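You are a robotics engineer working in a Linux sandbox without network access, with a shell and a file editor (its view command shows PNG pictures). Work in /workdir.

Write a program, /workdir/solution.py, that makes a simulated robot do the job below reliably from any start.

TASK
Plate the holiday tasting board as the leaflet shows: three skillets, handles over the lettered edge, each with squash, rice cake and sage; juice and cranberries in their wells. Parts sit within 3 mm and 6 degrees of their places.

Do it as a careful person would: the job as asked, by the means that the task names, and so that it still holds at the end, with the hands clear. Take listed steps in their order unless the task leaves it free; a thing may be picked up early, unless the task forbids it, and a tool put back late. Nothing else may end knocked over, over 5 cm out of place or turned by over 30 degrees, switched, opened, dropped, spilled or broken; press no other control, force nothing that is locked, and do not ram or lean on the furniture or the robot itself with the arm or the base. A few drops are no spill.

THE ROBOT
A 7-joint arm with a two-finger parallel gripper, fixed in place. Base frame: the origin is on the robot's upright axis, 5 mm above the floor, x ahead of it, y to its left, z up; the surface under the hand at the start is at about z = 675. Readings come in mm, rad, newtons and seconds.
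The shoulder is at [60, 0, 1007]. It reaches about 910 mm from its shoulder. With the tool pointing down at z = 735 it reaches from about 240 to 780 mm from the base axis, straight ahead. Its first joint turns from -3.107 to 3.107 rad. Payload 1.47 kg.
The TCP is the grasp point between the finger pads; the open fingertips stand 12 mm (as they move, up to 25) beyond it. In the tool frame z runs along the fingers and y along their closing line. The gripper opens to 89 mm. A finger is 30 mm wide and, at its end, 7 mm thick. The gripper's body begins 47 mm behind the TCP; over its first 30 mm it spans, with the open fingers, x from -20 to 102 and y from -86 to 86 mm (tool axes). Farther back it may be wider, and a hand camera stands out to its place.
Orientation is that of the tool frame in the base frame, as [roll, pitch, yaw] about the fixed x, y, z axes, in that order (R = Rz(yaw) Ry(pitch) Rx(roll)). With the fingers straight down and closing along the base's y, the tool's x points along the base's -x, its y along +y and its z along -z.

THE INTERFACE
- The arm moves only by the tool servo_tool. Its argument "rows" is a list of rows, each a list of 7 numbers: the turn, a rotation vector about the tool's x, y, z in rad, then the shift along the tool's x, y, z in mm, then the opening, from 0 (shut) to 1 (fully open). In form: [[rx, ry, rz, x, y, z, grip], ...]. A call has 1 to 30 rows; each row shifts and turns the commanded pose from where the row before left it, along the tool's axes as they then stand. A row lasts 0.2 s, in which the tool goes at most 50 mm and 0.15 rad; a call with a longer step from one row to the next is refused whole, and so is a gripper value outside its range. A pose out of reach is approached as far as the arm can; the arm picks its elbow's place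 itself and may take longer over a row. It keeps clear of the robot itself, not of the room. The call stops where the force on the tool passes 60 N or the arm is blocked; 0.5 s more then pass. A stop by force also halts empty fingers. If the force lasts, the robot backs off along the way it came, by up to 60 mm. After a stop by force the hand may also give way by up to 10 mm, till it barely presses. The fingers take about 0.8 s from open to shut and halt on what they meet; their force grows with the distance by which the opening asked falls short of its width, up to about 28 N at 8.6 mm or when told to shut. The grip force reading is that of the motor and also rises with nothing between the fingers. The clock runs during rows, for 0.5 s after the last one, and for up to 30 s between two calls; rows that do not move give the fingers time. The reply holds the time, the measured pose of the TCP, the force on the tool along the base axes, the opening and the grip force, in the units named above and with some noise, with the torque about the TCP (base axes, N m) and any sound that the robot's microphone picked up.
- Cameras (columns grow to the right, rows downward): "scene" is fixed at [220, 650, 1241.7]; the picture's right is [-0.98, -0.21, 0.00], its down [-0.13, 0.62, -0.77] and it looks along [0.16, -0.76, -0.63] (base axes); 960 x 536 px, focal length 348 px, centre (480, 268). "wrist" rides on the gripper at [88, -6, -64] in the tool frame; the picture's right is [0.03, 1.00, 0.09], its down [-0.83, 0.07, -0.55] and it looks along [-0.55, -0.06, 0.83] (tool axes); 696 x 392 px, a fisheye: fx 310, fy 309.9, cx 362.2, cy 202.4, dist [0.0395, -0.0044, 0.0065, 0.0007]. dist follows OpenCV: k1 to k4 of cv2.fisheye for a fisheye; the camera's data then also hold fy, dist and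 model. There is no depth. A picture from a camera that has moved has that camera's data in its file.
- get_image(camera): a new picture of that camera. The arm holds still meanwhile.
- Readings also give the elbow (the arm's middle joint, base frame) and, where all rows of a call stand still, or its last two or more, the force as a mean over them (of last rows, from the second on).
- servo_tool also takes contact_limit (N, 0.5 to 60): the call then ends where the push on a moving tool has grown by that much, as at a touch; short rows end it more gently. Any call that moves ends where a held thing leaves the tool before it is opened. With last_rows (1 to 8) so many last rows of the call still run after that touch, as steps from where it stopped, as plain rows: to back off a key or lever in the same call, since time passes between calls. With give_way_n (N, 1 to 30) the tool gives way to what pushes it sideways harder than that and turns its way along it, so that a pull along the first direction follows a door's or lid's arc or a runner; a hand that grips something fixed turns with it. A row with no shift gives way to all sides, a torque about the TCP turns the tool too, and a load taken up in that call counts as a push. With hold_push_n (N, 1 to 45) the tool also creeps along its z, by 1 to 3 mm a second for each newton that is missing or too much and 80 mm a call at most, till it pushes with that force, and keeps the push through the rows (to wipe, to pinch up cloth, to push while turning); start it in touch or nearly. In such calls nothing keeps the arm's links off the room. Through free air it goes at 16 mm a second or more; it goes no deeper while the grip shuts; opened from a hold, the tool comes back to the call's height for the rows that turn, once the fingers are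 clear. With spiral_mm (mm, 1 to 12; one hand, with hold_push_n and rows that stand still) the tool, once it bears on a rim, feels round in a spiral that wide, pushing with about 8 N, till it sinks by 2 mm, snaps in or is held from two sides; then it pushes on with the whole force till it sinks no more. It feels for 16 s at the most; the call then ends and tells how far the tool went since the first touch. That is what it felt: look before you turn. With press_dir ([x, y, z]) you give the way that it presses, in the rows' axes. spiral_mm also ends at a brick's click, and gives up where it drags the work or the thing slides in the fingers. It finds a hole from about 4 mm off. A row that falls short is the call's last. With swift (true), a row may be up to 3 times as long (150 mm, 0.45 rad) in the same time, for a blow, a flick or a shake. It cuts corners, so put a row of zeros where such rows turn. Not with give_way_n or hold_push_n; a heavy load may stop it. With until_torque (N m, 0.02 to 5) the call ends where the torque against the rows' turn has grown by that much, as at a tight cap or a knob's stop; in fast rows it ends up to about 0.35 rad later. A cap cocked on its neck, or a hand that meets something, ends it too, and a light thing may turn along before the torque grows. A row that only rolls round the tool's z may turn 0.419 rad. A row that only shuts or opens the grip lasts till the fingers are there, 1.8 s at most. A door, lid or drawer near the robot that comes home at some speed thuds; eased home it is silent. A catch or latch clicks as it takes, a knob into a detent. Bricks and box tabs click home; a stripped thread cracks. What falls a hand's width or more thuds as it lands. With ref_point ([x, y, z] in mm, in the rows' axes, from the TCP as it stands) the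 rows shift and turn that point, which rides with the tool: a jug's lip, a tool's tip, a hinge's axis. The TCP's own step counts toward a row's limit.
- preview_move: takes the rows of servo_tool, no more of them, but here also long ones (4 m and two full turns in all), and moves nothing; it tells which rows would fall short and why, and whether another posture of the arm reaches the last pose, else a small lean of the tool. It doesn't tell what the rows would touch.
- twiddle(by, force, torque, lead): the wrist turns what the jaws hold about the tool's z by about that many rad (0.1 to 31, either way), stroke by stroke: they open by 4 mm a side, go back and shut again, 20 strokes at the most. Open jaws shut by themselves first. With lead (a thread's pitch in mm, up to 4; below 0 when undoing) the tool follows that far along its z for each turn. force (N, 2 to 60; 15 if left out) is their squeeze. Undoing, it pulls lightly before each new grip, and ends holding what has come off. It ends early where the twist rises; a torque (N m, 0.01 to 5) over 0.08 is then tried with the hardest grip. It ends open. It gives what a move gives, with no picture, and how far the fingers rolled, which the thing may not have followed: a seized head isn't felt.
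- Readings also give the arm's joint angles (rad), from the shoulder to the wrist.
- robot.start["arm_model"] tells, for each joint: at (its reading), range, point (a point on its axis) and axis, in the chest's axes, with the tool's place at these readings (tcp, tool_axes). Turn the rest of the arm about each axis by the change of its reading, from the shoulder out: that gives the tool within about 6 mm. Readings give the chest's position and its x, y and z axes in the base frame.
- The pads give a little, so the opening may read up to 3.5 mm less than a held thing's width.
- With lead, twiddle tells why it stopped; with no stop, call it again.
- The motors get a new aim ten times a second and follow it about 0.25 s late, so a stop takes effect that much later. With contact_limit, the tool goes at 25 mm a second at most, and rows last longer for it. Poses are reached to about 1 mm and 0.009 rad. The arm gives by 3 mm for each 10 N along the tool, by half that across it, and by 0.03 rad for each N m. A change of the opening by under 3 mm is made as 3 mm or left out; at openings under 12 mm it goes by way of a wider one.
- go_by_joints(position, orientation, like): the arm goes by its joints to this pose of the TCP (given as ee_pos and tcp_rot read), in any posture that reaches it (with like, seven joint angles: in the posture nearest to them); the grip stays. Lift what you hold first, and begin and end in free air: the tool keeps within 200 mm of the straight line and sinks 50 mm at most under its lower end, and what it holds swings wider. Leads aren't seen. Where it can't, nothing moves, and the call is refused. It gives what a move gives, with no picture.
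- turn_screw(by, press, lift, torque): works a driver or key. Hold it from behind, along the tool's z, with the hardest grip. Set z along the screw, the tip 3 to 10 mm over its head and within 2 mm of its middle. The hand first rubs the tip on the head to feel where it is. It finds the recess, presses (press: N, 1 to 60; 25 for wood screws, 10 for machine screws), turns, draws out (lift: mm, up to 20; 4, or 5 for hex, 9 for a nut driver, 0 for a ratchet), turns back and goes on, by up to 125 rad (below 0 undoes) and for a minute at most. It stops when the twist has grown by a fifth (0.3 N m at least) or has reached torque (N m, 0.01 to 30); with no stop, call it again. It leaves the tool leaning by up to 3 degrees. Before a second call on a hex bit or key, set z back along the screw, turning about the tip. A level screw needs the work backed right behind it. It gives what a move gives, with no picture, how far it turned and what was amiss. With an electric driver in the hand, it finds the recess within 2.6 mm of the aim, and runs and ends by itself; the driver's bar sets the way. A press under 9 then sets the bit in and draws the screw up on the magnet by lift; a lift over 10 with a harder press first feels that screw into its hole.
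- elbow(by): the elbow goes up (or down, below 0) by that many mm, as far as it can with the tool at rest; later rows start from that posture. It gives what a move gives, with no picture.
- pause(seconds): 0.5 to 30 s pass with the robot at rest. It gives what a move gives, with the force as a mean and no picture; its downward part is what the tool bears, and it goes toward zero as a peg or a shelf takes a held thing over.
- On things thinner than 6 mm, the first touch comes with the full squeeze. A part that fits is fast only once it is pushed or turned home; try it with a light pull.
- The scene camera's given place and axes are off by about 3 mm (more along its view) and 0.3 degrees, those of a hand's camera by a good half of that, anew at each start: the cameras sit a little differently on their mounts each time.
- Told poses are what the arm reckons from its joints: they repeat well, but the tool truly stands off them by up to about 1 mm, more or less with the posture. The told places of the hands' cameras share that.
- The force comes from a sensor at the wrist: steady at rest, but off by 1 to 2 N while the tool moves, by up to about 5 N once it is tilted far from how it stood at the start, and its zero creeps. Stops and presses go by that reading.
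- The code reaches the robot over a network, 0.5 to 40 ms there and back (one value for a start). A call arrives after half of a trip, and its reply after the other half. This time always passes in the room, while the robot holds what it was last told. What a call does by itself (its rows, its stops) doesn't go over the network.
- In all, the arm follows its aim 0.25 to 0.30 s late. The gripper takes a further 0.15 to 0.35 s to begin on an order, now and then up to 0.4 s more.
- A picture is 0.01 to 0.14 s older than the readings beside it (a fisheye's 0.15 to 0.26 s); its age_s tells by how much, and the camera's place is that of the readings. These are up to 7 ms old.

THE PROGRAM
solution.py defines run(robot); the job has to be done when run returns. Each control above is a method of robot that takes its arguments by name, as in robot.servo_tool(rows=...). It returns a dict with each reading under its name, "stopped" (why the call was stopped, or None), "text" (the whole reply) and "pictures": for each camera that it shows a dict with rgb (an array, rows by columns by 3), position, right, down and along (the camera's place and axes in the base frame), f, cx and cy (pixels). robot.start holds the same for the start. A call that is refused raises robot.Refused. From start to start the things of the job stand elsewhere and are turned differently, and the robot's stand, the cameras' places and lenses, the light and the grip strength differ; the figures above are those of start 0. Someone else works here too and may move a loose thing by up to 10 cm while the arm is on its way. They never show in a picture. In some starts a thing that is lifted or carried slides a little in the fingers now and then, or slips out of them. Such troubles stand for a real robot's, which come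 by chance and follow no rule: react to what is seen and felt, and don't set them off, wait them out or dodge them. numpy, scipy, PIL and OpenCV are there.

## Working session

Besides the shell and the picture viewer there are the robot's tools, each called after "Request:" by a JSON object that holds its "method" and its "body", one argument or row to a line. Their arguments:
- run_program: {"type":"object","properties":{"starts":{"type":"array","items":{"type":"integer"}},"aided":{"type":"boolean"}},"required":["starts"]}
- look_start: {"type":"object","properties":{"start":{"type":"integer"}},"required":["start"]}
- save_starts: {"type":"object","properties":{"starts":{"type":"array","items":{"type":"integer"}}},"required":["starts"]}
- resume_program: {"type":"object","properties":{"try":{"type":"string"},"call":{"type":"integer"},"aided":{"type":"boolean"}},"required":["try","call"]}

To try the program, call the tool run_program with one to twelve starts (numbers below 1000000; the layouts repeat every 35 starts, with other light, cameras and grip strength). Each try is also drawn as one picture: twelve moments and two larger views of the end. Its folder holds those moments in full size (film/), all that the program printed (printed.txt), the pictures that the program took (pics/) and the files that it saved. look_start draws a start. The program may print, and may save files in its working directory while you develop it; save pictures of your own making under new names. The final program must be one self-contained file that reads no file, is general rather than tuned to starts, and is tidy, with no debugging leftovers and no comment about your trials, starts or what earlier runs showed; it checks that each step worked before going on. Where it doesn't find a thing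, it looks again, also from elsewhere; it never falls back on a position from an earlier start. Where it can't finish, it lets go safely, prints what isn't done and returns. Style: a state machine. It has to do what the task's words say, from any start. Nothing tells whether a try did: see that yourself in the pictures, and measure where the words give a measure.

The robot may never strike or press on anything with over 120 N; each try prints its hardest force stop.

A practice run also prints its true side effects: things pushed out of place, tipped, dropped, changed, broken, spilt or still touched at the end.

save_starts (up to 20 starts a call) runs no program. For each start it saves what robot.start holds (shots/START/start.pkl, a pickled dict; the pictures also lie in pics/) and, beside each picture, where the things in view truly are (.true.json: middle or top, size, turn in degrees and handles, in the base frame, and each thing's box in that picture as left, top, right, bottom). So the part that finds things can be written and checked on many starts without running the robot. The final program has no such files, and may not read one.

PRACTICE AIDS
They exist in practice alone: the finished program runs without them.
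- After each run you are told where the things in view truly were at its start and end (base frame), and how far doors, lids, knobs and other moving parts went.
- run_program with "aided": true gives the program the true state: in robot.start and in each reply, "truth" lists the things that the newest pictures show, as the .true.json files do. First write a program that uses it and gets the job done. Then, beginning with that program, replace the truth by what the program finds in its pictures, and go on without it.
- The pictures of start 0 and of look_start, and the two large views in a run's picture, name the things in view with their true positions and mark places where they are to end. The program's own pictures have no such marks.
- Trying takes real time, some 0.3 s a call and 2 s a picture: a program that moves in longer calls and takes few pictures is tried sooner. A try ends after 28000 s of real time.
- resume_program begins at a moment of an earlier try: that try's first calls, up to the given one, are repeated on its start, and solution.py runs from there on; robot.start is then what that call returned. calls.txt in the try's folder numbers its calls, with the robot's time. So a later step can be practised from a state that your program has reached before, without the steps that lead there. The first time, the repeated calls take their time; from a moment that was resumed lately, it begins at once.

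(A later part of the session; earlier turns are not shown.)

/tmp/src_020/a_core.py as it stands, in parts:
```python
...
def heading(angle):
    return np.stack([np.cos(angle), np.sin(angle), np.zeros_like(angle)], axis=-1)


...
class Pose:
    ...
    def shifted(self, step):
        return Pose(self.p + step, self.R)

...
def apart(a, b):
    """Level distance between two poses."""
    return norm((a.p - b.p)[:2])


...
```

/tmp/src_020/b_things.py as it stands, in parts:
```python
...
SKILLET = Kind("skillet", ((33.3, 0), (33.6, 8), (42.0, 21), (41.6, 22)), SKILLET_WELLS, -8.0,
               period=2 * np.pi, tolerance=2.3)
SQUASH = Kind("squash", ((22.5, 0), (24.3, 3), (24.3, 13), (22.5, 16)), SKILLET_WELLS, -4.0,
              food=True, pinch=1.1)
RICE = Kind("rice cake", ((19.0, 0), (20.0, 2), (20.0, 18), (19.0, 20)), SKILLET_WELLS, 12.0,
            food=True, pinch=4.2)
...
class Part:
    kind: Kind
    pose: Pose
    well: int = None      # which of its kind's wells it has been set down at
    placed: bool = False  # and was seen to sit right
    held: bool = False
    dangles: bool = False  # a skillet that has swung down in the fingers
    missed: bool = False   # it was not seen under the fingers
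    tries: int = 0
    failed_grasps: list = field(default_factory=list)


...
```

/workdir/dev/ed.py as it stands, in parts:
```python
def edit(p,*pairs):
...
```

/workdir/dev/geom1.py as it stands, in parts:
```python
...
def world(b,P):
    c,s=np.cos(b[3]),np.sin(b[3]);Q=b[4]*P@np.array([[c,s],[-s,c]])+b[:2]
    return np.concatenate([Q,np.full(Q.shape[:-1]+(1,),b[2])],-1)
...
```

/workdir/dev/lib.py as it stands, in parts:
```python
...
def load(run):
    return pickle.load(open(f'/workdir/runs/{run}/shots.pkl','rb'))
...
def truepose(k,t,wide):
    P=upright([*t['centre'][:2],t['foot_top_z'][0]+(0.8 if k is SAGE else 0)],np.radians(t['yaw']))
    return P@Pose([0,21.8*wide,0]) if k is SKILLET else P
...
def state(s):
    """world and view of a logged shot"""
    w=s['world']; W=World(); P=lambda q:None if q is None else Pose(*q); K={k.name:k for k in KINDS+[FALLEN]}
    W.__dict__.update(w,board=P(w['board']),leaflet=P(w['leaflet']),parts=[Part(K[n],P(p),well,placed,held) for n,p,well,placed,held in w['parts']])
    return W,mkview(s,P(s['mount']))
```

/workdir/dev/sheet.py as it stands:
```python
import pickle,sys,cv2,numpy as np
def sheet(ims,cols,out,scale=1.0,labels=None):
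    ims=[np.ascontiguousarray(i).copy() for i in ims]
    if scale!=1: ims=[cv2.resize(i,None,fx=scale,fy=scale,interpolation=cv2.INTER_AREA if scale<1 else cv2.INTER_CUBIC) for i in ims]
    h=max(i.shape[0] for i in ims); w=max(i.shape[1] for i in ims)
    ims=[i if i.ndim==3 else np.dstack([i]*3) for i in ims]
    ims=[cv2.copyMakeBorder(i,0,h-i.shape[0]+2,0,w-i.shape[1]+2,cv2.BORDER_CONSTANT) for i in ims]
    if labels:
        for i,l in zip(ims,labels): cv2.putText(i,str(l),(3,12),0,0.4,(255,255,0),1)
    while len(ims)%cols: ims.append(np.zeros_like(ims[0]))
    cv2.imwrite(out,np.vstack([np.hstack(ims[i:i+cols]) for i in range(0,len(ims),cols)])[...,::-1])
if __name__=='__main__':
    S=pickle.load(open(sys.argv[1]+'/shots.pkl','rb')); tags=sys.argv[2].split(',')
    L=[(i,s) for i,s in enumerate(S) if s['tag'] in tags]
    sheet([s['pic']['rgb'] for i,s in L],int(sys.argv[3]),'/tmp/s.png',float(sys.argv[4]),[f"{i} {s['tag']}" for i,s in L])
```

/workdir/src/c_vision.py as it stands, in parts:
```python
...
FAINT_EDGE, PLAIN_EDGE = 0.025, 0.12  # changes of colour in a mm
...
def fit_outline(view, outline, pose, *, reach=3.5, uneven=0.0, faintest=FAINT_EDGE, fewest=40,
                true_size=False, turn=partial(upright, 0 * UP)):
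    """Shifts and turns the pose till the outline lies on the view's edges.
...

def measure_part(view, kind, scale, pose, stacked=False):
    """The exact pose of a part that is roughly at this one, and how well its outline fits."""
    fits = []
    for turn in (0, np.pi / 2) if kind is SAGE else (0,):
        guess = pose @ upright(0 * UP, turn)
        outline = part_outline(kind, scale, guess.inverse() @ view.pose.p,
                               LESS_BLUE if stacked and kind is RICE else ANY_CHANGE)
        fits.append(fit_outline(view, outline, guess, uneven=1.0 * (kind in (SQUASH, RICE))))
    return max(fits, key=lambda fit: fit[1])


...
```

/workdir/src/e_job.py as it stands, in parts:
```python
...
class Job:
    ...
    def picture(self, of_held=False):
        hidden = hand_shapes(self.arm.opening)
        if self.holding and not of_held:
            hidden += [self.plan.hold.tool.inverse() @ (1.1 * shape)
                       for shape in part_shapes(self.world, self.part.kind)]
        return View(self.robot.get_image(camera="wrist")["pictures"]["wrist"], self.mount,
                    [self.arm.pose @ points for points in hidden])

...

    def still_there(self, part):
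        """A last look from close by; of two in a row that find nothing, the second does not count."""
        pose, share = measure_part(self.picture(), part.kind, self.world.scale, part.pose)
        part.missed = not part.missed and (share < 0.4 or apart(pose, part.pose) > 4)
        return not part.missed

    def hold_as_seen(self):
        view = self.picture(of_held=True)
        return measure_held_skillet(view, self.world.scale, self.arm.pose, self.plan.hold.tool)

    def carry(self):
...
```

```bash
cd /workdir/dev && cat > t12.py <<'EOF'
"""shares of still_there (true vs displaced)"""
from lib import *
import os,collections,lib
R=collections.defaultdict(list); rng=np.random.default_rng(1); _fo=fit_outline
for pat in sys.argv[1:]:
  for d in sorted(glob.glob(f'/workdir/runs/{pat}*')):
    run=os.path.basename(d); S=load(run)
    for i,s in enumerate(S):
        if s['tag']=='grasp' and not s['hold']:
            W,v=state(s); p=W.parts[s['part']]
            q=p.pose.shifted(rng.uniform(12,60)*heading(rng.uniform(0,7)))
            if p.kind is SKILLET:
                t=min([truepose(SKILLET,t,W.wide) for t in s['truth'] if 'skillet' in t['name']],key=lambda t:apart(t,p.pose))
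                if apart(t,p.pose)>4: print('moved',run,i,apart(t,p.pose)); continue
            for f in (0.05,0.08,0.12):
                lib.fit_outline=partial(_fo,faintest=f)
                a,sa=measure_part(v,p.kind,W.scale,p.pose); b,sb=measure_part(v,p.kind,W.scale,q)
                R[p.kind.name,f].append((sa,apart(a,p.pose),sb,apart(b,q)))
for k,L in R.items():
    a=np.array(L); print(k,len(a),'good',np.percentile(a[:,0],[0,5,10,50]),'d',np.percentile(a[:,1],[50,90,100]),'bad',np.percentile(a[:,2],[10,50,90,100]),'passes',((a[:,2]>=.4)&(a[:,3]<=4)).mean().round(2))
EOF
python t12.py 021 020; grep -h -B3 -A6 "not under the fingers\|did not get hold\|met something" ../runs/02[01]*/log.txt | cut -c1-150 | head -70
```

```text
moved 021_start0 21 92.19601327740732
moved 021_start1 12 59.96477211129947
moved 021_start11 31 78.9587166848614
('skillet', 0.05) 50 good [0.55 0.68 0.76 0.9 ] d [0.49 1.66 3.49] bad [0.07 0.24 0.34 0.45] passes 0.02
('skillet', 0.08) 50 good [0.53 0.63 0.73 0.9 ] d [0.48 1.09 3.63] bad [0.03 0.13 0.25 0.41] passes 0.02
('skillet', 0.12) 50 good [0.49 0.53 0.57 0.9 ] d [0.48 1.08 2.94] bad [0.01 0.08 0.21 0.26] passes 0.0
('squash', 0.05) 39 good [0.9  0.91 0.96 1.  ] d [1.3  1.88 2.1 ] bad [0.17 0.29 0.43 0.49] passes 0.21
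('squash', 0.08) 39 good [0.9  0.91 0.96 1.  ] d [1.3  1.88 2.1 ] bad [0.07 0.21 0.39 0.45] passes 0.1
('squash', 0.12) 39 good [0.9  0.91 0.96 1.  ] d [1.3  1.88 2.1 ] bad [0.04 0.13 0.27 0.35] passes 0.0
('rice cake', 0.05) 41 good [0.92 0.92 0.93 0.98] d [0.65 1.08 1.25] bad [0.21 0.36 0.55 0.6 ] passes 0.37
('rice cake', 0.08) 41 good [0.92 0.92 0.93 0.98] d [0.65 1.08 1.25] bad [0.18 0.29 0.42 0.6 ] passes 0.2
('rice cake', 0.12) 41 good [0.78 0.87 0.87 0.95] d [0.65 1.14 1.33] bad [0.1  0.22 0.32 0.45] passes 0.02
('sage', 0.05) 49 good [0.69 0.73 0.74 0.82] d [0.38 1.24 1.88] bad [0.04 0.21 0.45 0.62] passes 0.18
('sage', 0.08) 49 good [0.68 0.72 0.73 0.81] d [0.39 1.24 1.83] bad [0.03 0.21 0.37 0.53] passes 0.08
('sage', 0.12) 49 good [0.67 0.72 0.73 0.8 ] d [0.39 1.24 1.83] bad [0.02 0.2  0.3  0.36] passes 0.0
('cranberry pot', 0.05) 15 good [0.6  0.62 0.67 0.8 ] d [0.59 1.29 1.35] bad [0.12 0.22 0.3  0.37] passes 0.0
('cranberry pot', 0.08) 15 good [0.6  0.62 0.65 0.79] d [0.59 1.29 1.34] bad [0.1  0.18 0.24 0.31] passes 0.0
('cranberry pot', 0.12) 15 good [0.61 0.62 0.65 0.79] d [0.59 1.25 1.33] bad [0.08 0.15 0.2  0.21] passes 0.0
('juice bottle', 0.05) 48 good [0.78 0.84 0.93 1.  ] d [0.72 1.38 2.13] bad [0.   0.15 0.39 0.74] passes 0.08
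('juice bottle', 0.08) 48 good [0.78 0.84 0.93 1.  ] d [0.72 1.38 2.13] bad [0.   0.13 0.31 0.57] passes 0.02
('juice bottle', 0.12) 48 good [0.78 0.84 0.93 1.  ] d [0.72 1.38 2.13] bad [0.   0.12 0.24 0.55] passes 0.0
('fallen bottle', 0.05) 1 good [0.6 0.6 0.6 0.6] d [1.23 1.23 1.23] bad [0.43 0.43 0.43 0.43] passes 1.0
('fallen bottle', 0.08) 1 good [0.55 0.55 0.55 0.55] d [1.26 1.26 1.26] bad [0.35 0.35 0.35 0.35] passes 0.0
('fallen bottle', 0.12) 1 good [0.54 0.54 0.54 0.54] d [1.06 1.06 1.06] bad [0.25 0.25 0.25 0.25] passes 0.0
    seen [ 580.  -183.3  674.4] true [ 0.2 -1.1 -0.4] 0 tilt 0 r 576 cost 1.38 [2. 0. 0.] [1.7 0.  0. ] 1
GRASP call 76 shot 21 skillet
    there 0.34 [-2.3 -1.4  0. ]
  !! Setback('the skillet is not under the fingers')
CHOOSE call 81 shot 22 
LOOK call 81 shot 22 skillet
    seen [ 448.6 -177.6  674.4] true [-0.1 -0.9 -0.4] 0 tilt 0 r 452 cost 4.14 [2. 0. 0.] [1.7 0.  0. ] 1
GRASP call 85 shot 23 skillet
    there 0.93 [0.3 0.1 0. ]
    grip 4.16 17.20 27.50
--
    seen [ 428.6 -320.9  664.3] true [-0.4  1.1 -0.3] 0 tilt 0 r 539 cost 0.81 [2.5 0.1 0. ] [2.2 0.1 0. ] 0
GRASP call 45 shot 12 skillet
    there 0.55 [-2.2  1.5  0. ]
  !! Setback('the fingers did not get hold of the skillet')
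CHOOSE call 70 shot 13 
LOOK call 70 shot 13 skillet
    seen [ 317.8 -297.6  664.3] true [-0.8  0.8 -0.3] 1 tilt 0 r 447 cost 1.14 [2.6 0.  0. ] [2.2 0.  0. ] 0
GRASP call 74 shot 14 skillet
    there 0.94 [0.6 0.5 0. ]
    grip 5.51 18.40 20.40
--
GRASP call 119 shot 31 skillet
    there 0.49 [-1.1  0.2  0. ]
    stop 124 stopped in row 5: the force on the tool changed by as much as was aske [ 678.1 -385.3  707. ] [ 0.1 -0.4  0.2]
  !! Setback('the fingers met something on their way to the skillet')
CHOOSE call 125 shot 32 
LOOK call 125 shot 32 skillet
SEARCH call 130 shot 33 skillet
    find_stray None
    find_stray ('skillet', array([ 697.5, -386.8,  659.7]), 56)
CHOOSE call 172 shot 47 
```

```bash
cd /workdir/dev && python - <<'EOF'
from ed import edit
edit('src/c_vision.py',
('def measure_part(view, kind, scale, pose, stacked=False):','def measure_part(view, kind, scale, pose, stacked=False, faintest=FAINT_EDGE):'),
('''        fits.append(fit_outline(view, outline, guess, uneven=1.0 * (kind in (SQUASH, RICE))))
''','''        fits.append(fit_outline(view, outline, guess, uneven=1.0 * (kind in (SQUASH, RICE)),
                                faintest=faintest))
'''))
edit('src/b_things.py',
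('''    missed: bool = False   # it was not seen under the fingers
''','''    missed_at: Pose = None  # where it was not seen under the fingers
'''))
edit('src/e_job.py',
(('    def still_there(','    def hold_as_seen('),'''    def still_there(self, part):
        """A last look from close by, unless a look from above has since overruled one here."""
        if part.missed_at is not None and apart(part.missed_at, part.pose) < 4:
            return True
        pose, share = measure_part(self.picture(), part.kind, self.world.scale, part.pose,
                                   faintest=PLAIN_EDGE)
        part.missed_at = None if share > 0.4 and apart(pose, part.pose) < 4 else part.pose
        return part.missed_at is None

'''))
EOF
cd ..
./build.sh dev
```

```text
1851 solution.py
```

Request:
{"method": "run_program", "body": {
  "starts": [15,24,2,4,9,12,13,17,18,20,23],
  "aided": true
}}

```text
start 15: the program ran to its end; ended at 643 s after 470 calls; force stops 0; side effects: none; picture: runs/022_start15/film.png
truly, at the start (base frame, mm): tasting board middle [478.0, 95.0, 684.0], turned 107.0 degrees; mini skillet middle [450.0, -192.0, 684.0], turned -35.0 degrees; small juice bottle middle [686.0, -262.0, 712.0], turned 107.0 degrees; squash slice middle [358.0, 339.0, 685.0], turned -49.0 degrees; rice cake middle [342.0, 423.0, 687.0], turned -113.0 degrees; sage tip middle [354.0, 485.0, 687.0], turned -43.0 degrees; mini skillet middle [549.0, -317.0, 684.0], turned 112.0 degrees; small juice bottle middle [659.0, 40.0, 712.0], turned 46.0 degrees; squash slice middle [447.0, 351.0, 685.0], turned -103.0 degrees; rice cake middle [425.0, 404.0, 687.0], turned 122.0 degrees; sage tip middle [430.0, 494.0, 687.0], turned -35.0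 degrees; mini skillet middle [702.0, -84.0, 684.0], turned 25.0 degrees; small juice bottle middle [853.0, -105.0, 712.0], turned 8.0 degrees; squash slice middle [526.0, 368.0, 685.0], turned 115.0 degrees; rice cake middle [512.0, 425.0, 687.0], turned -127.0 degrees; sage tip middle [505.0, 503.0, 687.0], turned -27.0 degrees
truly, at the end (base frame, mm): tasting board middle [478.0, 95.0, 684.0], turned 107.0 degrees; mini skillet middle [528.0, 110.0, 696.0], turned 107.0 degrees; small juice bottle middle [442.0, 17.0, 724.0], turned 109.0 degrees; squash slice middle [538.0, 1.0, 697.0], turned -48.0 degrees; rice cake middle [537.0, 2.0, 713.0], turned -111.0 degrees; sage tip middle [538.0, 2.0, 730.0], turned -73.0 degrees; mini skillet middle [560.0, 8.0, 696.0], turned 107.0 degrees; small juice bottle middle [423.0, 79.0, 724.0], turned 48.0 degrees; squash slice middle [507.0, 104.0, 697.0], turned -146.0 degrees; rice cake middle [507.0, 104.0, 713.0], turned 125.0 degrees; sage tip middle [506.0, 103.0, 730.0], turned -73.0 degrees; mini skillet middle [498.0, 211.0, 696.0], turned 107.0 degrees; small juice bottle middle [460.0, -44.0, 724.0], turned 11.0 degrees; squash slice middle [476.0, 205.0, 697.0], turned 42.0 degrees; rice cake middle [475.0, 204.0, 713.0], turned -125.0 degrees; sage tip middle [476.0, 204.0, 730.0], turned -73.0 degrees
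The board is plated.

start 24: the program ran to its end; ended at 672 s after 507 calls; force stops 0; side effects: none; picture: runs/022_start24/film.png
truly, at the start (base frame, mm): tasting board middle [426.0, -76.0, 842.0], turned 168.0 degrees; mini skillet middle [296.0, -465.0, 842.0], turned -177.0 degrees; small juice bottle middle [596.0, -537.0, 879.0], turned 12.0 degrees; squash slice middle [431.0, 135.0, 843.0], turned -106.0 degrees; rice cake middle [408.0, 201.0, 845.0], turned 98.0 degrees; sage tip middle [405.0, 294.0, 844.0], turned -46.0 degrees; mini skillet middle [449.0, -346.0, 842.0], turned 14.0 degrees; small juice bottle middle [587.0, -391.0, 879.0], turned -120.0 degrees; squash slice middle [508.0, 133.0, 843.0], turned -155.0 degrees; rice cake middle [488.0, 219.0, 845.0], turned 10.0 degrees; sage tip middle [497.0, 301.0, 844.0], turned -38.0 degrees; mini skillet middle [802.0, -374.0, 842.0], turned 85.0 degrees; small juice bottle middle [587.0, -323.0, 879.0], turned -32.0 degrees; squash slice middle [603.0, 123.0, 843.0], turned 89.0 degrees; rice cake middle [608.0, 232.0, 845.0], turned -140.0 degrees; sage tip middle [589.0, 307.0, 844.0], turned -30.0 degrees
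truly, at the end (base frame, mm): tasting board middle [426.0, -76.0, 842.0], turned 168.0 degrees; mini skillet middle [551.0, -46.0, 858.0], turned 167.0 degrees; small juice bottle middle [548.0, -168.0, 895.0], turned 15.0 degrees; squash slice middle [545.0, -70.0, 859.0], turned -118.0 degrees; rice cake middle [544.0, -70.0, 880.0], turned 85.0 degrees; sage tip middle [545.0, -70.0, 902.0], turned -12.0 degrees; mini skillet middle [439.0, -21.0, 858.0], turned 167.0 degrees; small juice bottle middle [480.0, -152.0, 895.0], turned -116.0 degrees; squash slice middle [433.0, -45.0, 859.0], turned -152.0 degrees; rice cake middle [434.0, -46.0, 880.0], turned -3.0 degrees; sage tip middle [434.0, -45.0, 902.0], turned -13.0 degrees; mini skillet middle [327.0, 4.0, 858.0], turned 168.0 degrees; small juice bottle middle [414.0, -138.0, 895.0], turned -30.0 degrees; squash slice middle [321.0, -20.0, 859.0], turned 92.0 degrees; rice cake middle [321.0, -20.0, 880.0], turned -153.0 degrees; sage tip middle [322.0, -20.0, 902.0], turned -13.0 degrees
GRASP: the juice bottle was not lifted: stopped in row 5: the held thing left the tool; the commanded pose is now the measured one
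SEARCH: the juice bottle is not where it was
The board is plated.

start 2: the program ran to its end; ended at 637 s after 478 calls; force stops 0; side effects: none; picture: runs/022_start2/film.png
truly, at the start (base frame, mm): tasting board middle [582.0, -128.0, 713.0], turned 175.0 degrees; mini skillet middle [410.0, -370.0, 713.0], turned -48.0 degrees; small juice bottle middle [505.0, -652.0, 744.0], turned -18.0 degrees; squash slice middle [495.0, 95.0, 713.0], turned -79.0 degrees; rice cake middle [527.0, 182.0, 715.0], turned -161.0 degrees; sage tip middle [555.0, 260.0, 715.0], turned -68.0 degrees; mini skillet middle [540.0, -413.0, 713.0], turned -23.0 degrees; small juice bottle middle [526.0, -549.0, 744.0], turned 152.0 degrees; squash slice middle [580.0, 79.0, 713.0], turned 42.0 degrees; rice cake middle [619.0, 141.0, 715.0], turned -14.0 degrees; sage tip middle [637.0, 234.0, 715.0], turned -60.0 degrees; mini skillet middle [665.0, -401.0, 713.0], turned 172.0 degrees; small juice bottle middle [411.0, -554.0, 744.0], turned 28.0 degrees; squash slice middle [651.0, 67.0, 713.0], turned 9.0 degrees; rice cake middle [696.0, 112.0, 715.0], turned -175.0 degrees; sage tip middle [718.0, 207.0, 715.0], turned -52.0 degrees
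truly, at the end (base frame, mm): tasting board middle [582.0, -128.0, 713.0], turned 175.0 degrees; mini skillet middle [697.0, -84.0, 726.0], turned 175.0 degrees; small juice bottle middle [709.0, -200.0, 758.0], turned -8.0 degrees; squash slice middle [694.0, -107.0, 727.0], turned -69.0 degrees; rice cake middle [695.0, -108.0, 745.0], turned -166.0 degrees; sage tip middle [694.0, -108.0, 764.0], turned -6.0 degrees; mini skillet middle [587.0, -74.0, 726.0], turned 174.0 degrees; small juice bottle middle [643.0, -195.0, 758.0], turned 162.0 degrees; squash slice middle [585.0, -97.0, 727.0], turned 81.0 degrees; rice cake middle [585.0, -98.0, 745.0], turned -19.0 degrees; sage tip middle [585.0, -98.0, 764.0], turned -6.0 degrees; mini skillet middle [478.0, -64.0, 726.0], turned 175.0 degrees; small juice bottle middle [576.0, -189.0, 758.0], turned 38.0 degrees; squash slice middle [476.0, -87.0, 727.0], turned 19.0 degrees; rice cake middle [476.0, -88.0, 745.0], turned 179.0 degrees; sage tip middle [475.0, -87.0, 764.0], turned -5.0 degrees
The board is plated.

start 4: the program ran to its end; ended at 672 s after 497 calls; force stops 0; side effects: none; picture: runs/022_start4/film.png
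truly, at the start (base frame, mm): tasting board middle [514.0, 73.0, 744.0], turned -81.0 degrees; mini skillet middle [403.0, -259.0, 744.0], turned -140.0 degrees; small juice bottle middle [549.0, -331.0, 775.0], turned 49.0 degrees; squash slice middle [384.0, 339.0, 745.0], turned 152.0 degrees; rice cake middle [378.0, 419.0, 747.0], turned 11.0 degrees; sage tip middle [371.0, 482.0, 746.0], turned -53.0 degrees; mini skillet middle [542.0, -165.0, 744.0], turned -2.0 degrees; small juice bottle middle [506.0, -411.0, 775.0], turned -86.0 degrees; squash slice middle [457.0, 346.0, 745.0], turned 75.0 degrees; rice cake middle [456.0, 423.0, 747.0], turned -6.0 degrees; sage tip middle [455.0, 477.0, 746.0], turned -45.0 degrees; mini skillet middle [665.0, -195.0, 744.0], turned 152.0 degrees; small juice bottle middle [827.0, -190.0, 775.0], turned -93.0 degrees; squash slice middle [537.0, 321.0, 745.0], turned 119.0 degrees; rice cake middle [527.0, 408.0, 747.0], turned 177.0 degrees; sage tip middle [540.0, 472.0, 746.0], turned -37.0 degrees
truly, at the end (base frame, mm): tasting board middle [514.0, 73.0, 744.0], turned -81.0 degrees; mini skillet middle [450.0, 165.0, 757.0], turned -81.0 degrees; small juice bottle middle [568.0, 81.0, 788.0], turned 57.0 degrees; squash slice middle [471.0, 169.0, 758.0], turned 146.0 degrees; rice cake middle [471.0, 169.0, 775.0], turned 5.0 degrees; sage tip middle [471.0, 169.0, 794.0], turned -81.0 degrees; mini skillet middle [465.0, 64.0, 757.0], turned -81.0 degrees; small juice bottle middle [558.0, 142.0, 788.0], turned -77.0 degrees; squash slice middle [487.0, 69.0, 758.0], turned 69.0 degrees; rice cake middle [487.0, 68.0, 775.0], turned -11.0 degrees; sage tip middle [487.0, 69.0, 794.0], turned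 -81.0 degrees; mini skillet middle [482.0, -35.0, 757.0], turned -81.0 degrees; small juice bottle middle [548.0, 201.0, 788.0], turned -84.0 degrees; squash slice middle [504.0, -30.0, 758.0], turned 113.0 degrees; rice cake middle [502.0, -30.0, 775.0], turned 171.0 degrees; sage tip middle [503.0, -30.0, 794.0], turned -81.0 degrees
The board is plated.

start 9: the program ran to its end; ended at 712 s after 553 calls; force stops 0; side effects: none; picture: runs/022_start9/film.png
truly, at the start (base frame, mm): tasting board middle [528.0, 102.0, 741.0], turned -78.0 degrees; mini skillet middle [361.0, 72.0, 741.0], turned -8.0 degrees; small juice bottle middle [380.0, -222.0, 770.0], turned -108.0 degrees; squash slice middle [464.0, 348.0, 742.0], turned -45.0 degrees; rice cake middle [416.0, 427.0, 744.0], turned 131.0 degrees; sage tip middle [433.0, 501.0, 744.0], turned -44.0 degrees; mini skillet middle [475.0, -151.0, 741.0], turned -17.0 degrees; small juice bottle middle [683.0, -282.0, 770.0], turned 20.0 degrees; squash slice middle [535.0, 339.0, 742.0], turned -159.0 degrees; rice cake middle [544.0, 436.0, 744.0], turned -135.0 degrees; sage tip middle [519.0, 509.0, 744.0], turned -36.0 degrees; mini skillet middle [573.0, -193.0, 741.0], turned -12.0 degrees; small juice bottle middle [356.0, -124.0, 770.0], turned -120.0 degrees; squash slice middle [610.0, 387.0, 742.0], turned -29.0 degrees; rice cake middle [602.0, 468.0, 744.0], turned 106.0 degrees; sage tip middle [604.0, 518.0, 744.0], turned -28.0 degrees
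truly, at the end (base frame, mm): tasting board middle [558.0, 106.0, 741.0], turned -78.0 degrees; mini skillet middle [510.0, 96.0, 754.0], turned -79.0 degrees; small juice bottle middle [600.0, 175.0, 783.0], turned -101.0 degrees; squash slice middle [512.0, 198.0, 755.0], turned -49.0 degrees; rice cake middle [513.0, 200.0, 771.0], turned 128.0 degrees; sage tip middle [512.0, 197.0, 789.0], turned -79.0 degrees; mini skillet middle [490.0, 194.0, 754.0], turned -78.0 degrees; small juice bottle middle [588.0, 234.0, 783.0], turned 31.0 degrees; squash slice middle [532.0, 100.0, 755.0], turned -163.0 degrees; rice cake middle [545.0, 435.0, 744.0], turned -135.0 degrees; sage tip middle [531.0, 99.0, 789.0], turned -79.0 degrees; mini skillet middle [530.0, -1.0, 754.0], turned -79.0 degrees; small juice bottle middle [612.0, 116.0, 783.0], turned -108.0 degrees; squash slice middle [552.0, 3.0, 755.0], turned -32.0 degrees; rice cake middle [532.0, 100.0, 771.0], turned 103.0 degrees; sage tip middle [604.0, 518.0, 744.0], turned -28.0 degrees
CARRY: the board is not where it was
CARRY: the skillet did not get there: stopped in row 5: the held thing left the tool; the commanded pose is now the measured one
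SEARCH: the skillet is not where it was
GRASP: the skillet was not lifted: stopped in row 5: the held thing left the tool; the commanded pose is now the measured one
SEARCH: the skillet is not where it was
GRASP: the rice cake was not lifted: stopped in row 1: the held thing left the tool; the commanded pose is now the measured one
SEARCH: the rice cake is not where it was
LOOK: there is no place to look from
LOOK: there is no place to look from
LOOK: there is no place to look from
LOOK: there is no place to look from
LOOK: there is no place to look from
LOOK: there is no place to look from
LOOK: there is no place to look from
LOOK: there is no place to look from
Not done: rice cake 3, sage 3

start 12: the program ran to its end; ended at 682 s after 503 calls; force stops 0; side effects: none; picture: runs/022_start12/film.png
truly, at the start (base frame, mm): tasting board middle [436.0, 128.0, 674.0], turned -15.0 degrees; mini skillet middle [440.0, -159.0, 674.0], turned -14.0 degrees; small juice bottle middle [459.0, -39.0, 706.0], turned 112.0 degrees; squash slice middle [341.0, 330.0, 674.0], turned -74.0 degrees; rice cake middle [323.0, 427.0, 676.0], turned 7.0 degrees; sage tip middle [313.0, 484.0, 676.0], turned -34.0 degrees; mini skillet middle [379.0, -348.0, 674.0], turned -83.0 degrees; small juice bottle middle [567.0, -264.0, 706.0], turned -94.0 degrees; squash slice middle [412.0, 383.0, 674.0], turned -109.0 degrees; rice cake middle [396.0, 443.0, 676.0], turned -168.0 degrees; sage tip middle [393.0, 507.0, 676.0], turned -26.0 degrees; mini skillet middle [691.0, -218.0, 674.0], turned 156.0 degrees; small juice bottle middle [611.0, -295.0, 706.0], turned -109.0 degrees; squash slice middle [496.0, 374.0, 674.0], turned 9.0 degrees; rice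 cake middle [487.0, 454.0, 676.0], turned -41.0 degrees; sage tip middle [473.0, 529.0, 676.0], turned -18.0 degrees
truly, at the end (base frame, mm): tasting board middle [436.0, 128.0, 674.0], turned -15.0 degrees; mini skillet middle [316.0, 104.0, 688.0], turned -15.0 degrees; small juice bottle middle [452.0, 186.0, 719.0], turned 112.0 degrees; squash slice middle [322.0, 128.0, 689.0], turned -73.0 degrees; rice cake middle [322.0, 128.0, 706.0], turned 7.0 degrees; sage tip middle [321.0, 129.0, 726.0], turned -15.0 degrees; mini skillet middle [422.0, 76.0, 688.0], turned -15.0 degrees; small juice bottle middle [388.0, 204.0, 719.0], turned -94.0 degrees; squash slice middle [429.0, 100.0, 689.0], turned -124.0 degrees; rice cake middle [429.0, 100.0, 706.0], turned -169.0 degrees; sage tip middle [428.0, 100.0, 726.0], turned -15.0 degrees; mini skillet middle [528.0, 47.0, 688.0], turned -15.0 degrees; small juice bottle middle [324.0, 222.0, 719.0], turned -109.0 degrees; squash slice middle [535.0, 71.0, 689.0], turned 9.0 degrees; rice cake middle [534.0, 70.0, 706.0], turned -41.0 degrees; sage tip middle [535.0, 70.0, 726.0], turned -15.0 degrees
GRASP: the cranberry pot was not lifted: stopped in row 5: the held thing left the tool; the commanded pose is now the measured one
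SEARCH: the cranberry pot is not where it was
The board is plated.

start 13: the program ran to its end; ended at 954 s after 675 calls; force stops 0; side effects: none; picture: runs/022_start13/film.png
truly, at the start (base frame, mm): tasting board middle [439.0, -169.0, 765.0], turned -113.0 degrees; mini skillet middle [282.0, -407.0, 765.0], turned 110.0 degrees; small juice bottle middle [371.0, -728.0, 802.0], turned -15.0 degrees; squash slice middle [509.0, 150.0, 766.0], turned -175.0 degrees; rice cake middle [508.0, 249.0, 769.0], turned 0.0 degrees; sage tip middle [527.0, 313.0, 768.0], turned -62.0 degrees; mini skillet middle [405.0, -449.0, 765.0], turned -12.0 degrees; small juice bottle middle [298.0, -589.0, 802.0], turned 37.0 degrees; squash slice middle [588.0, 144.0, 766.0], turned 147.0 degrees; rice cake middle [581.0, 205.0, 769.0], turned 147.0 degrees; sage tip middle [622.0, 293.0, 768.0], turned -54.0 degrees; mini skillet middle [564.0, -462.0, 765.0], turned -23.0 degrees; small juice bottle middle [502.0, -578.0, 802.0], turned 79.0 degrees; squash slice middle [653.0, 117.0, 766.0], turned 26.0 degrees; rice cake middle [674.0, 187.0, 769.0], turned -48.0 degrees; sage tip middle [717.0, 272.0, 768.0], turned -46.0 degrees
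truly, at the end (base frame, mm): tasting board middle [439.0, -169.0, 765.0], turned -113.0 degrees; mini skillet middle [269.0, -478.0, 765.0], turned -160.0 degrees; small juice bottle middle [525.0, -129.0, 817.0], turned -8.0 degrees; squash slice middle [454.0, -48.0, 782.0], turned -175.0 degrees; rice cake middle [455.0, -48.0, 803.0], turned -6.0 degrees; sage tip middle [455.0, -49.0, 825.0], turned -112.0 degrees; mini skillet middle [431.0, -38.0, 781.0], turned -113.0 degrees; small juice bottle middle [312.0, -653.0, 771.0], turned 12.0 degrees; squash slice middle [588.0, 144.0, 766.0], turned 147.0 degrees; rice cake middle [581.0, 205.0, 769.0], turned 147.0 degrees; sage tip middle [622.0, 293.0, 768.0], turned -54.0 degrees; mini skillet middle [564.0, -462.0, 765.0], turned -23.0 degrees; small juice bottle middle [498.0, -193.0, 817.0], turned 86.0 degrees; squash slice middle [653.0, 117.0, 766.0], turned 26.0 degrees; rice cake middle [674.0, 187.0, 769.0], turned -48.0 degrees; sage tip middle [717.0, 272.0, 768.0], turned -46.0 degrees
CARRY: the skillet has swung down in the fingers
GRASP: the skillet is not under the fingers
CARRY: the skillet has swung down in the fingers
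CARRY: the skillet has swung down in the fingers
SET_DOWN: something is in the way of the skillet
SET_DOWN: something is in the way of the skillet
SET_DOWN: something is in the way of the skillet
SET_DOWN: something is in the way of the skillet
SET_DOWN: something is in the way of the skillet
SET_DOWN: something is in the way of the skillet
SET_DOWN: something is in the way of the skillet
SET_DOWN: something is in the way of the skillet
CARRY: the skillet has swung down in the fingers
SET_DOWN: something is in the way of the skillet
SET_DOWN: something is in the way of the skillet
CARRY: the skillet has swung down in the fingers
CARRY: the skillet has swung down in the fingers
CARRY: the skillet has swung down in the fingers
CARRY: the skillet has swung down in the fingers
CARRY: the skillet has swung down in the fingers
SEARCH: the juice bottle is not where it was
LOOK: there is no way to take the fallen bottle
LOOK: there is no way to take the fallen bottle
LOOK: there is no way to take the fallen bottle
LOOK: there is no way to take the fallen bottle
LOOK: there is no way to take the fallen bottle
LOOK: there is no way to take the fallen bottle
LOOK: there is no way to take the fallen bottle
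Not done: skillet 2, skillet 3, squash 2, squash 3, rice cake 2, rice cake 3, sage 2, sage 3, juice bottle 3

start 17: the program ran to its end; ended at 629 s after 463 calls; force stops 0; side effects: none; picture: runs/022_start17/film.png
truly, at the start (base frame, mm): tasting board middle [516.0, 178.0, 702.0], turned -74.0 degrees; mini skillet middle [351.0, 63.0, 702.0], turned 30.0 degrees; small juice bottle middle [426.0, -231.0, 731.0], turned 108.0 degrees; squash slice middle [367.0, 434.0, 703.0], turned 148.0 degrees; rice cake middle [343.0, 517.0, 705.0], turned -16.0 degrees; sage tip middle [348.0, 602.0, 704.0], turned -45.0 degrees; mini skillet middle [435.0, -97.0, 702.0], turned -6.0 degrees; small juice bottle middle [555.0, -283.0, 731.0], turned -5.0 degrees; squash slice middle [418.0, 469.0, 703.0], turned -81.0 degrees; rice cake middle [421.0, 554.0, 705.0], turned 102.0 degrees; sage tip middle [423.0, 608.0, 704.0], turned -37.0 degrees; mini skillet middle [625.0, -62.0, 702.0], turned -90.0 degrees; small juice bottle middle [800.0, -135.0, 731.0], turned -125.0 degrees; squash slice middle [502.0, 472.0, 703.0], turned 25.0 degrees; rice cake middle [489.0, 529.0, 705.0], turned 171.0 degrees; sage tip middle [497.0, 616.0, 704.0], turned -29.0 degrees
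truly, at the end (base frame, mm): tasting board middle [516.0, 178.0, 702.0], turned -74.0 degrees; mini skillet middle [443.0, 258.0, 715.0], turned -74.0 degrees; small juice bottle middle [567.0, 193.0, 744.0], turned 109.0 degrees; squash slice middle [463.0, 264.0, 716.0], turned 148.0 degrees; rice cake middle [463.0, 264.0, 732.0], turned -16.0 degrees; sage tip middle [464.0, 264.0, 750.0], turned -74.0 degrees; mini skillet middle [470.0, 165.0, 715.0], turned -74.0 degrees; small juice bottle middle [550.0, 249.0, 744.0], turned -4.0 degrees; squash slice middle [490.0, 171.0, 716.0], turned -80.0 degrees; rice cake middle [491.0, 171.0, 732.0], turned 104.0 degrees; sage tip middle [491.0, 170.0, 750.0], turned -74.0 degrees; mini skillet middle [497.0, 72.0, 715.0], turned -74.0 degrees; small juice bottle middle [535.0, 304.0, 744.0], turned -124.0 degrees; squash slice middle [518.0, 78.0, 716.0], turned -18.0 degrees; rice cake middle [518.0, 78.0, 732.0], turned 172.0 degrees; sage tip middle [517.0, 77.0, 750.0], turned -75.0 degrees
The board is plated.

start 18: the program ran to its end; ended at 878 s after 641 calls; force stops 0; side effects: none; picture: runs/022_start18/film.png
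truly, at the start (base frame, mm): tasting board middle [537.0, 112.0, 712.0], turned -2.0 degrees; mini skillet middle [386.0, -149.0, 712.0], turned 8.0 degrees; small juice bottle middle [471.0, -301.0, 744.0], turned 105.0 degrees; squash slice middle [395.0, 305.0, 713.0], turned 132.0 degrees; rice cake middle [384.0, 359.0, 715.0], turned 117.0 degrees; sage tip middle [385.0, 451.0, 715.0], turned -37.0 degrees; mini skillet middle [535.0, -134.0, 712.0], turned 30.0 degrees; small juice bottle middle [586.0, -304.0, 744.0], turned -87.0 degrees; squash slice middle [490.0, 335.0, 713.0], turned 0.0 degrees; rice cake middle [468.0, 400.0, 715.0], turned 103.0 degrees; sage tip middle [461.0, 469.0, 715.0], turned -29.0 degrees; mini skillet middle [672.0, -86.0, 712.0], turned -6.0 degrees; small juice bottle middle [435.0, -223.0, 744.0], turned -151.0 degrees; squash slice middle [560.0, 350.0, 713.0], turned -120.0 degrees; rice cake middle [549.0, 411.0, 715.0], turned 35.0 degrees; sage tip middle [538.0, 488.0, 715.0], turned -21.0 degrees
truly, at the end (base frame, mm): tasting board middle [462.0, 159.0, 712.0], turned 1.0 degrees; mini skillet middle [363.0, 109.0, 726.0], turned 1.0 degrees; small juice bottle middle [471.0, -301.0, 744.0], turned 105.0 degrees; squash slice middle [394.0, 309.0, 713.0], turned 131.0 degrees; rice cake middle [384.0, 364.0, 715.0], turned 116.0 degrees; sage tip middle [385.0, 453.0, 715.0], turned -37.0 degrees; mini skillet middle [522.0, -118.0, 712.0], turned -13.0 degrees; small juice bottle middle [586.0, -304.0, 744.0], turned -87.0 degrees; squash slice middle [489.0, 339.0, 713.0], turned -1.0 degrees; rice cake middle [468.0, 403.0, 715.0], turned 102.0 degrees; sage tip middle [462.0, 472.0, 715.0], turned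 -29.0 degrees; mini skillet middle [669.0, -89.0, 712.0], turned -6.0 degrees; small juice bottle middle [435.0, -223.0, 744.0], turned -151.0 degrees; squash slice middle [560.0, 352.0, 713.0], turned -121.0 degrees; rice cake middle [549.0, 413.0, 715.0], turned 34.0 degrees; sage tip middle [540.0, 490.0, 715.0], turned -21.0 degrees
CARRY: the skillet did not get there: stopped in row 9: the held thing left the tool; the commanded pose is now the measured one
SEARCH: the skillet is not where it was
CARRY: the skillet has swung down in the fingers
CARRY: the skillet has swung down in the fingers
SET_DOWN: something is in the way of the skillet
CARRY: the skillet has swung down in the fingers
CARRY: the board is not where it was
CARRY: the skillet did not get there: stopped in row 6: the held thing left the tool; the commanded pose is now the measured one
SEARCH: the skillet is not where it was
CARRY: the skillet has swung down in the fingers
CARRY: the skillet has swung down in the fingers
CARRY: the skillet has swung down in the fingers
CARRY: the skillet has swung down in the fingers
SET_DOWN: something is in the way of the skillet
CARRY: the skillet has swung down in the fingers
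CARRY: the skillet has swung down in the fingers
SET_DOWN: something is in the way of the skillet
CARRY: the skillet has swung down in the fingers
CARRY: the skillet has swung down in the fingers
CARRY: the skillet has swung down in the fingers
CARRY: the skillet has swung down in the fingers
CARRY: the skillet has swung down in the fingers
SET_DOWN: something is in the way of the skillet
CARRY: the skillet has swung down in the fingers
LOOK: there is no way to take the squash
SEARCH: the squash is not where it was
LOOK: there is no way to take the squash
LOOK: there is no way to take the squash
LOOK: there is no way to take the squash
LOOK: there is no way to take the squash
LOOK: there is no way to take the squash
LOOK: there is no way to take the squash
LOOK: there is no way to take the squash
LOOK: there is no way to take the squash
LOOK: there is no way to take the squash
LOOK: there is no way to take the squash
LOOK: there is no way to take the squash
LOOK: there is no way to take the squash
LOOK: there is no way to take the squash
LOOK: there is no way to take the squash
LOOK: there is no way to take the squash
LOOK: there is no way to take the squash
LOOK: there is no way to take the squash
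Not done: skillet 2, skillet 3, squash 1, squash 2, squash 3, rice cake 1, rice cake 2, rice cake 3, sage 1, sage 2, sage 3, cranberry pot 1, juice bottle 1, juice bottle 2, juice bottle 3

start 20: the program ran to its end; ended at 734 s after 539 calls; force stops 0; side effects: none; picture: runs/022_start20/film.png
truly, at the start (base frame, mm): tasting board middle [468.0, -54.0, 705.0], turned -152.0 degrees; mini skillet middle [310.0, -364.0, 705.0], turned -27.0 degrees; small juice bottle middle [332.0, -520.0, 737.0], turned 111.0 degrees; squash slice middle [365.0, 169.0, 706.0], turned 53.0 degrees; rice cake middle [352.0, 253.0, 708.0], turned 162.0 degrees; sage tip middle [372.0, 304.0, 707.0], turned -56.0 degrees; mini skillet middle [482.0, -305.0, 705.0], turned -25.0 degrees; small juice bottle middle [397.0, -509.0, 737.0], turned 176.0 degrees; squash slice middle [429.0, 179.0, 706.0], turned 123.0 degrees; rice cake middle [426.0, 245.0, 708.0], turned 30.0 degrees; sage tip middle [446.0, 296.0, 707.0], turned -48.0 degrees; mini skillet middle [601.0, -370.0, 705.0], turned 1.0 degrees; small juice bottle middle [431.0, -418.0, 737.0], turned 121.0 degrees; squash slice middle [516.0, 177.0, 706.0], turned 19.0 degrees; rice cake middle [490.0, 230.0, 708.0], turned 138.0 degrees; sage tip middle [519.0, 289.0, 707.0], turned -40.0 degrees
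truly, at the end (base frame, mm): tasting board middle [469.0, -54.0, 705.0], turned -152.0 degrees; mini skillet middle [531.0, 32.0, 719.0], turned -151.0 degrees; small juice bottle middle [544.0, -73.0, 751.0], turned 109.0 degrees; squash slice middle [540.0, 14.0, 720.0], turned 36.0 degrees; rice cake middle [541.0, 15.0, 738.0], turned 160.0 degrees; sage tip middle [541.0, 16.0, 757.0], turned 28.0 degrees; mini skillet middle [362.0, -56.0, 719.0], turned -151.0 degrees; small juice bottle middle [595.0, -46.0, 751.0], turned 174.0 degrees; squash slice middle [457.0, -29.0, 720.0], turned 121.0 degrees; rice cake middle [457.0, -29.0, 738.0], turned 28.0 degrees; sage tip middle [456.0, -29.0, 757.0], turned 28.0 degrees; mini skillet middle [446.0, -11.0, 719.0], turned -151.0 degrees; small juice bottle middle [493.0, -99.0, 751.0], turned 120.0 degrees; squash slice middle [373.0, -75.0, 720.0], turned 17.0 degrees; rice cake middle [374.0, -74.0, 738.0], turned 136.0 degrees; sage tip middle [372.0, -74.0, 757.0], turned 29.0 degrees
GRASP: the skillet is not under the fingers
CARRY: the board is not where it was
The board is plated.

start 23: the program ran to its end; ended at 719 s after 535 calls; force stops 0; side effects: none; picture: runs/022_start23/film.png
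truly, at the start (base frame, mm): tasting board middle [569.0, 43.0, 747.0], turned -177.0 degrees; mini skillet middle [448.0, -226.0, 747.0], turned -95.0 degrees; small juice bottle middle [640.0, -452.0, 776.0], turned 165.0 degrees; squash slice middle [463.0, 265.0, 748.0], turned -144.0 degrees; rice cake middle [427.0, 322.0, 750.0], turned 176.0 degrees; sage tip middle [418.0, 394.0, 749.0], turned -36.0 degrees; mini skillet middle [613.0, -229.0, 747.0], turned 17.0 degrees; small juice bottle middle [675.0, -333.0, 776.0], turned -13.0 degrees; squash slice middle [523.0, 266.0, 748.0], turned 160.0 degrees; rice cake middle [515.0, 341.0, 750.0], turned -10.0 degrees; sage tip middle [490.0, 413.0, 749.0], turned -28.0 degrees; mini skillet middle [702.0, -176.0, 747.0], turned 24.0 degrees; small juice bottle middle [526.0, -84.0, 776.0], turned 31.0 degrees; squash slice middle [587.0, 297.0, 748.0], turned -30.0 degrees; rice cake middle [577.0, 380.0, 750.0], turned 93.0 degrees; sage tip middle [562.0, 431.0, 749.0], turned -20.0 degrees
truly, at the end (base frame, mm): tasting board middle [569.0, 43.0, 747.0], turned -177.0 degrees; mini skillet middle [668.0, 97.0, 760.0], turned -178.0 degrees; small juice bottle middle [693.0, -6.0, 789.0], turned 169.0 degrees; squash slice middle [669.0, 75.0, 761.0], turned 173.0 degrees; rice cake middle [669.0, 76.0, 777.0], turned 164.0 degrees; sage tip middle [670.0, 76.0, 795.0], turned 3.0 degrees; mini skillet middle [568.0, 92.0, 760.0], turned -178.0 degrees; small juice bottle middle [633.0, -9.0, 789.0], turned -10.0 degrees; squash slice middle [567.0, 72.0, 761.0], turned 167.0 degrees; rice cake middle [569.0, 71.0, 777.0], turned -27.0 degrees; sage tip middle [569.0, 72.0, 795.0], turned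 2.0 degrees; mini skillet middle [468.0, 88.0, 760.0], turned -177.0 degrees; small juice bottle middle [573.0, -12.0, 789.0], turned 33.0 degrees; squash slice middle [468.0, 66.0, 761.0], turned -28.0 degrees; rice cake middle [469.0, 67.0, 777.0], turned 80.0 degrees; sage tip middle [468.0, 67.0, 795.0], turned 3.0 degrees
CARRY: the skillet did not get there: stopped in row 5: the held thing left the tool; the commanded pose is now the measured one
SEARCH: the skillet is not where it was
CARRY: the skillet did not get there: stopped in row 5: the held thing left the tool; the commanded pose is now the measured one
SEARCH: the skillet is not where it was
The board is plated.
```

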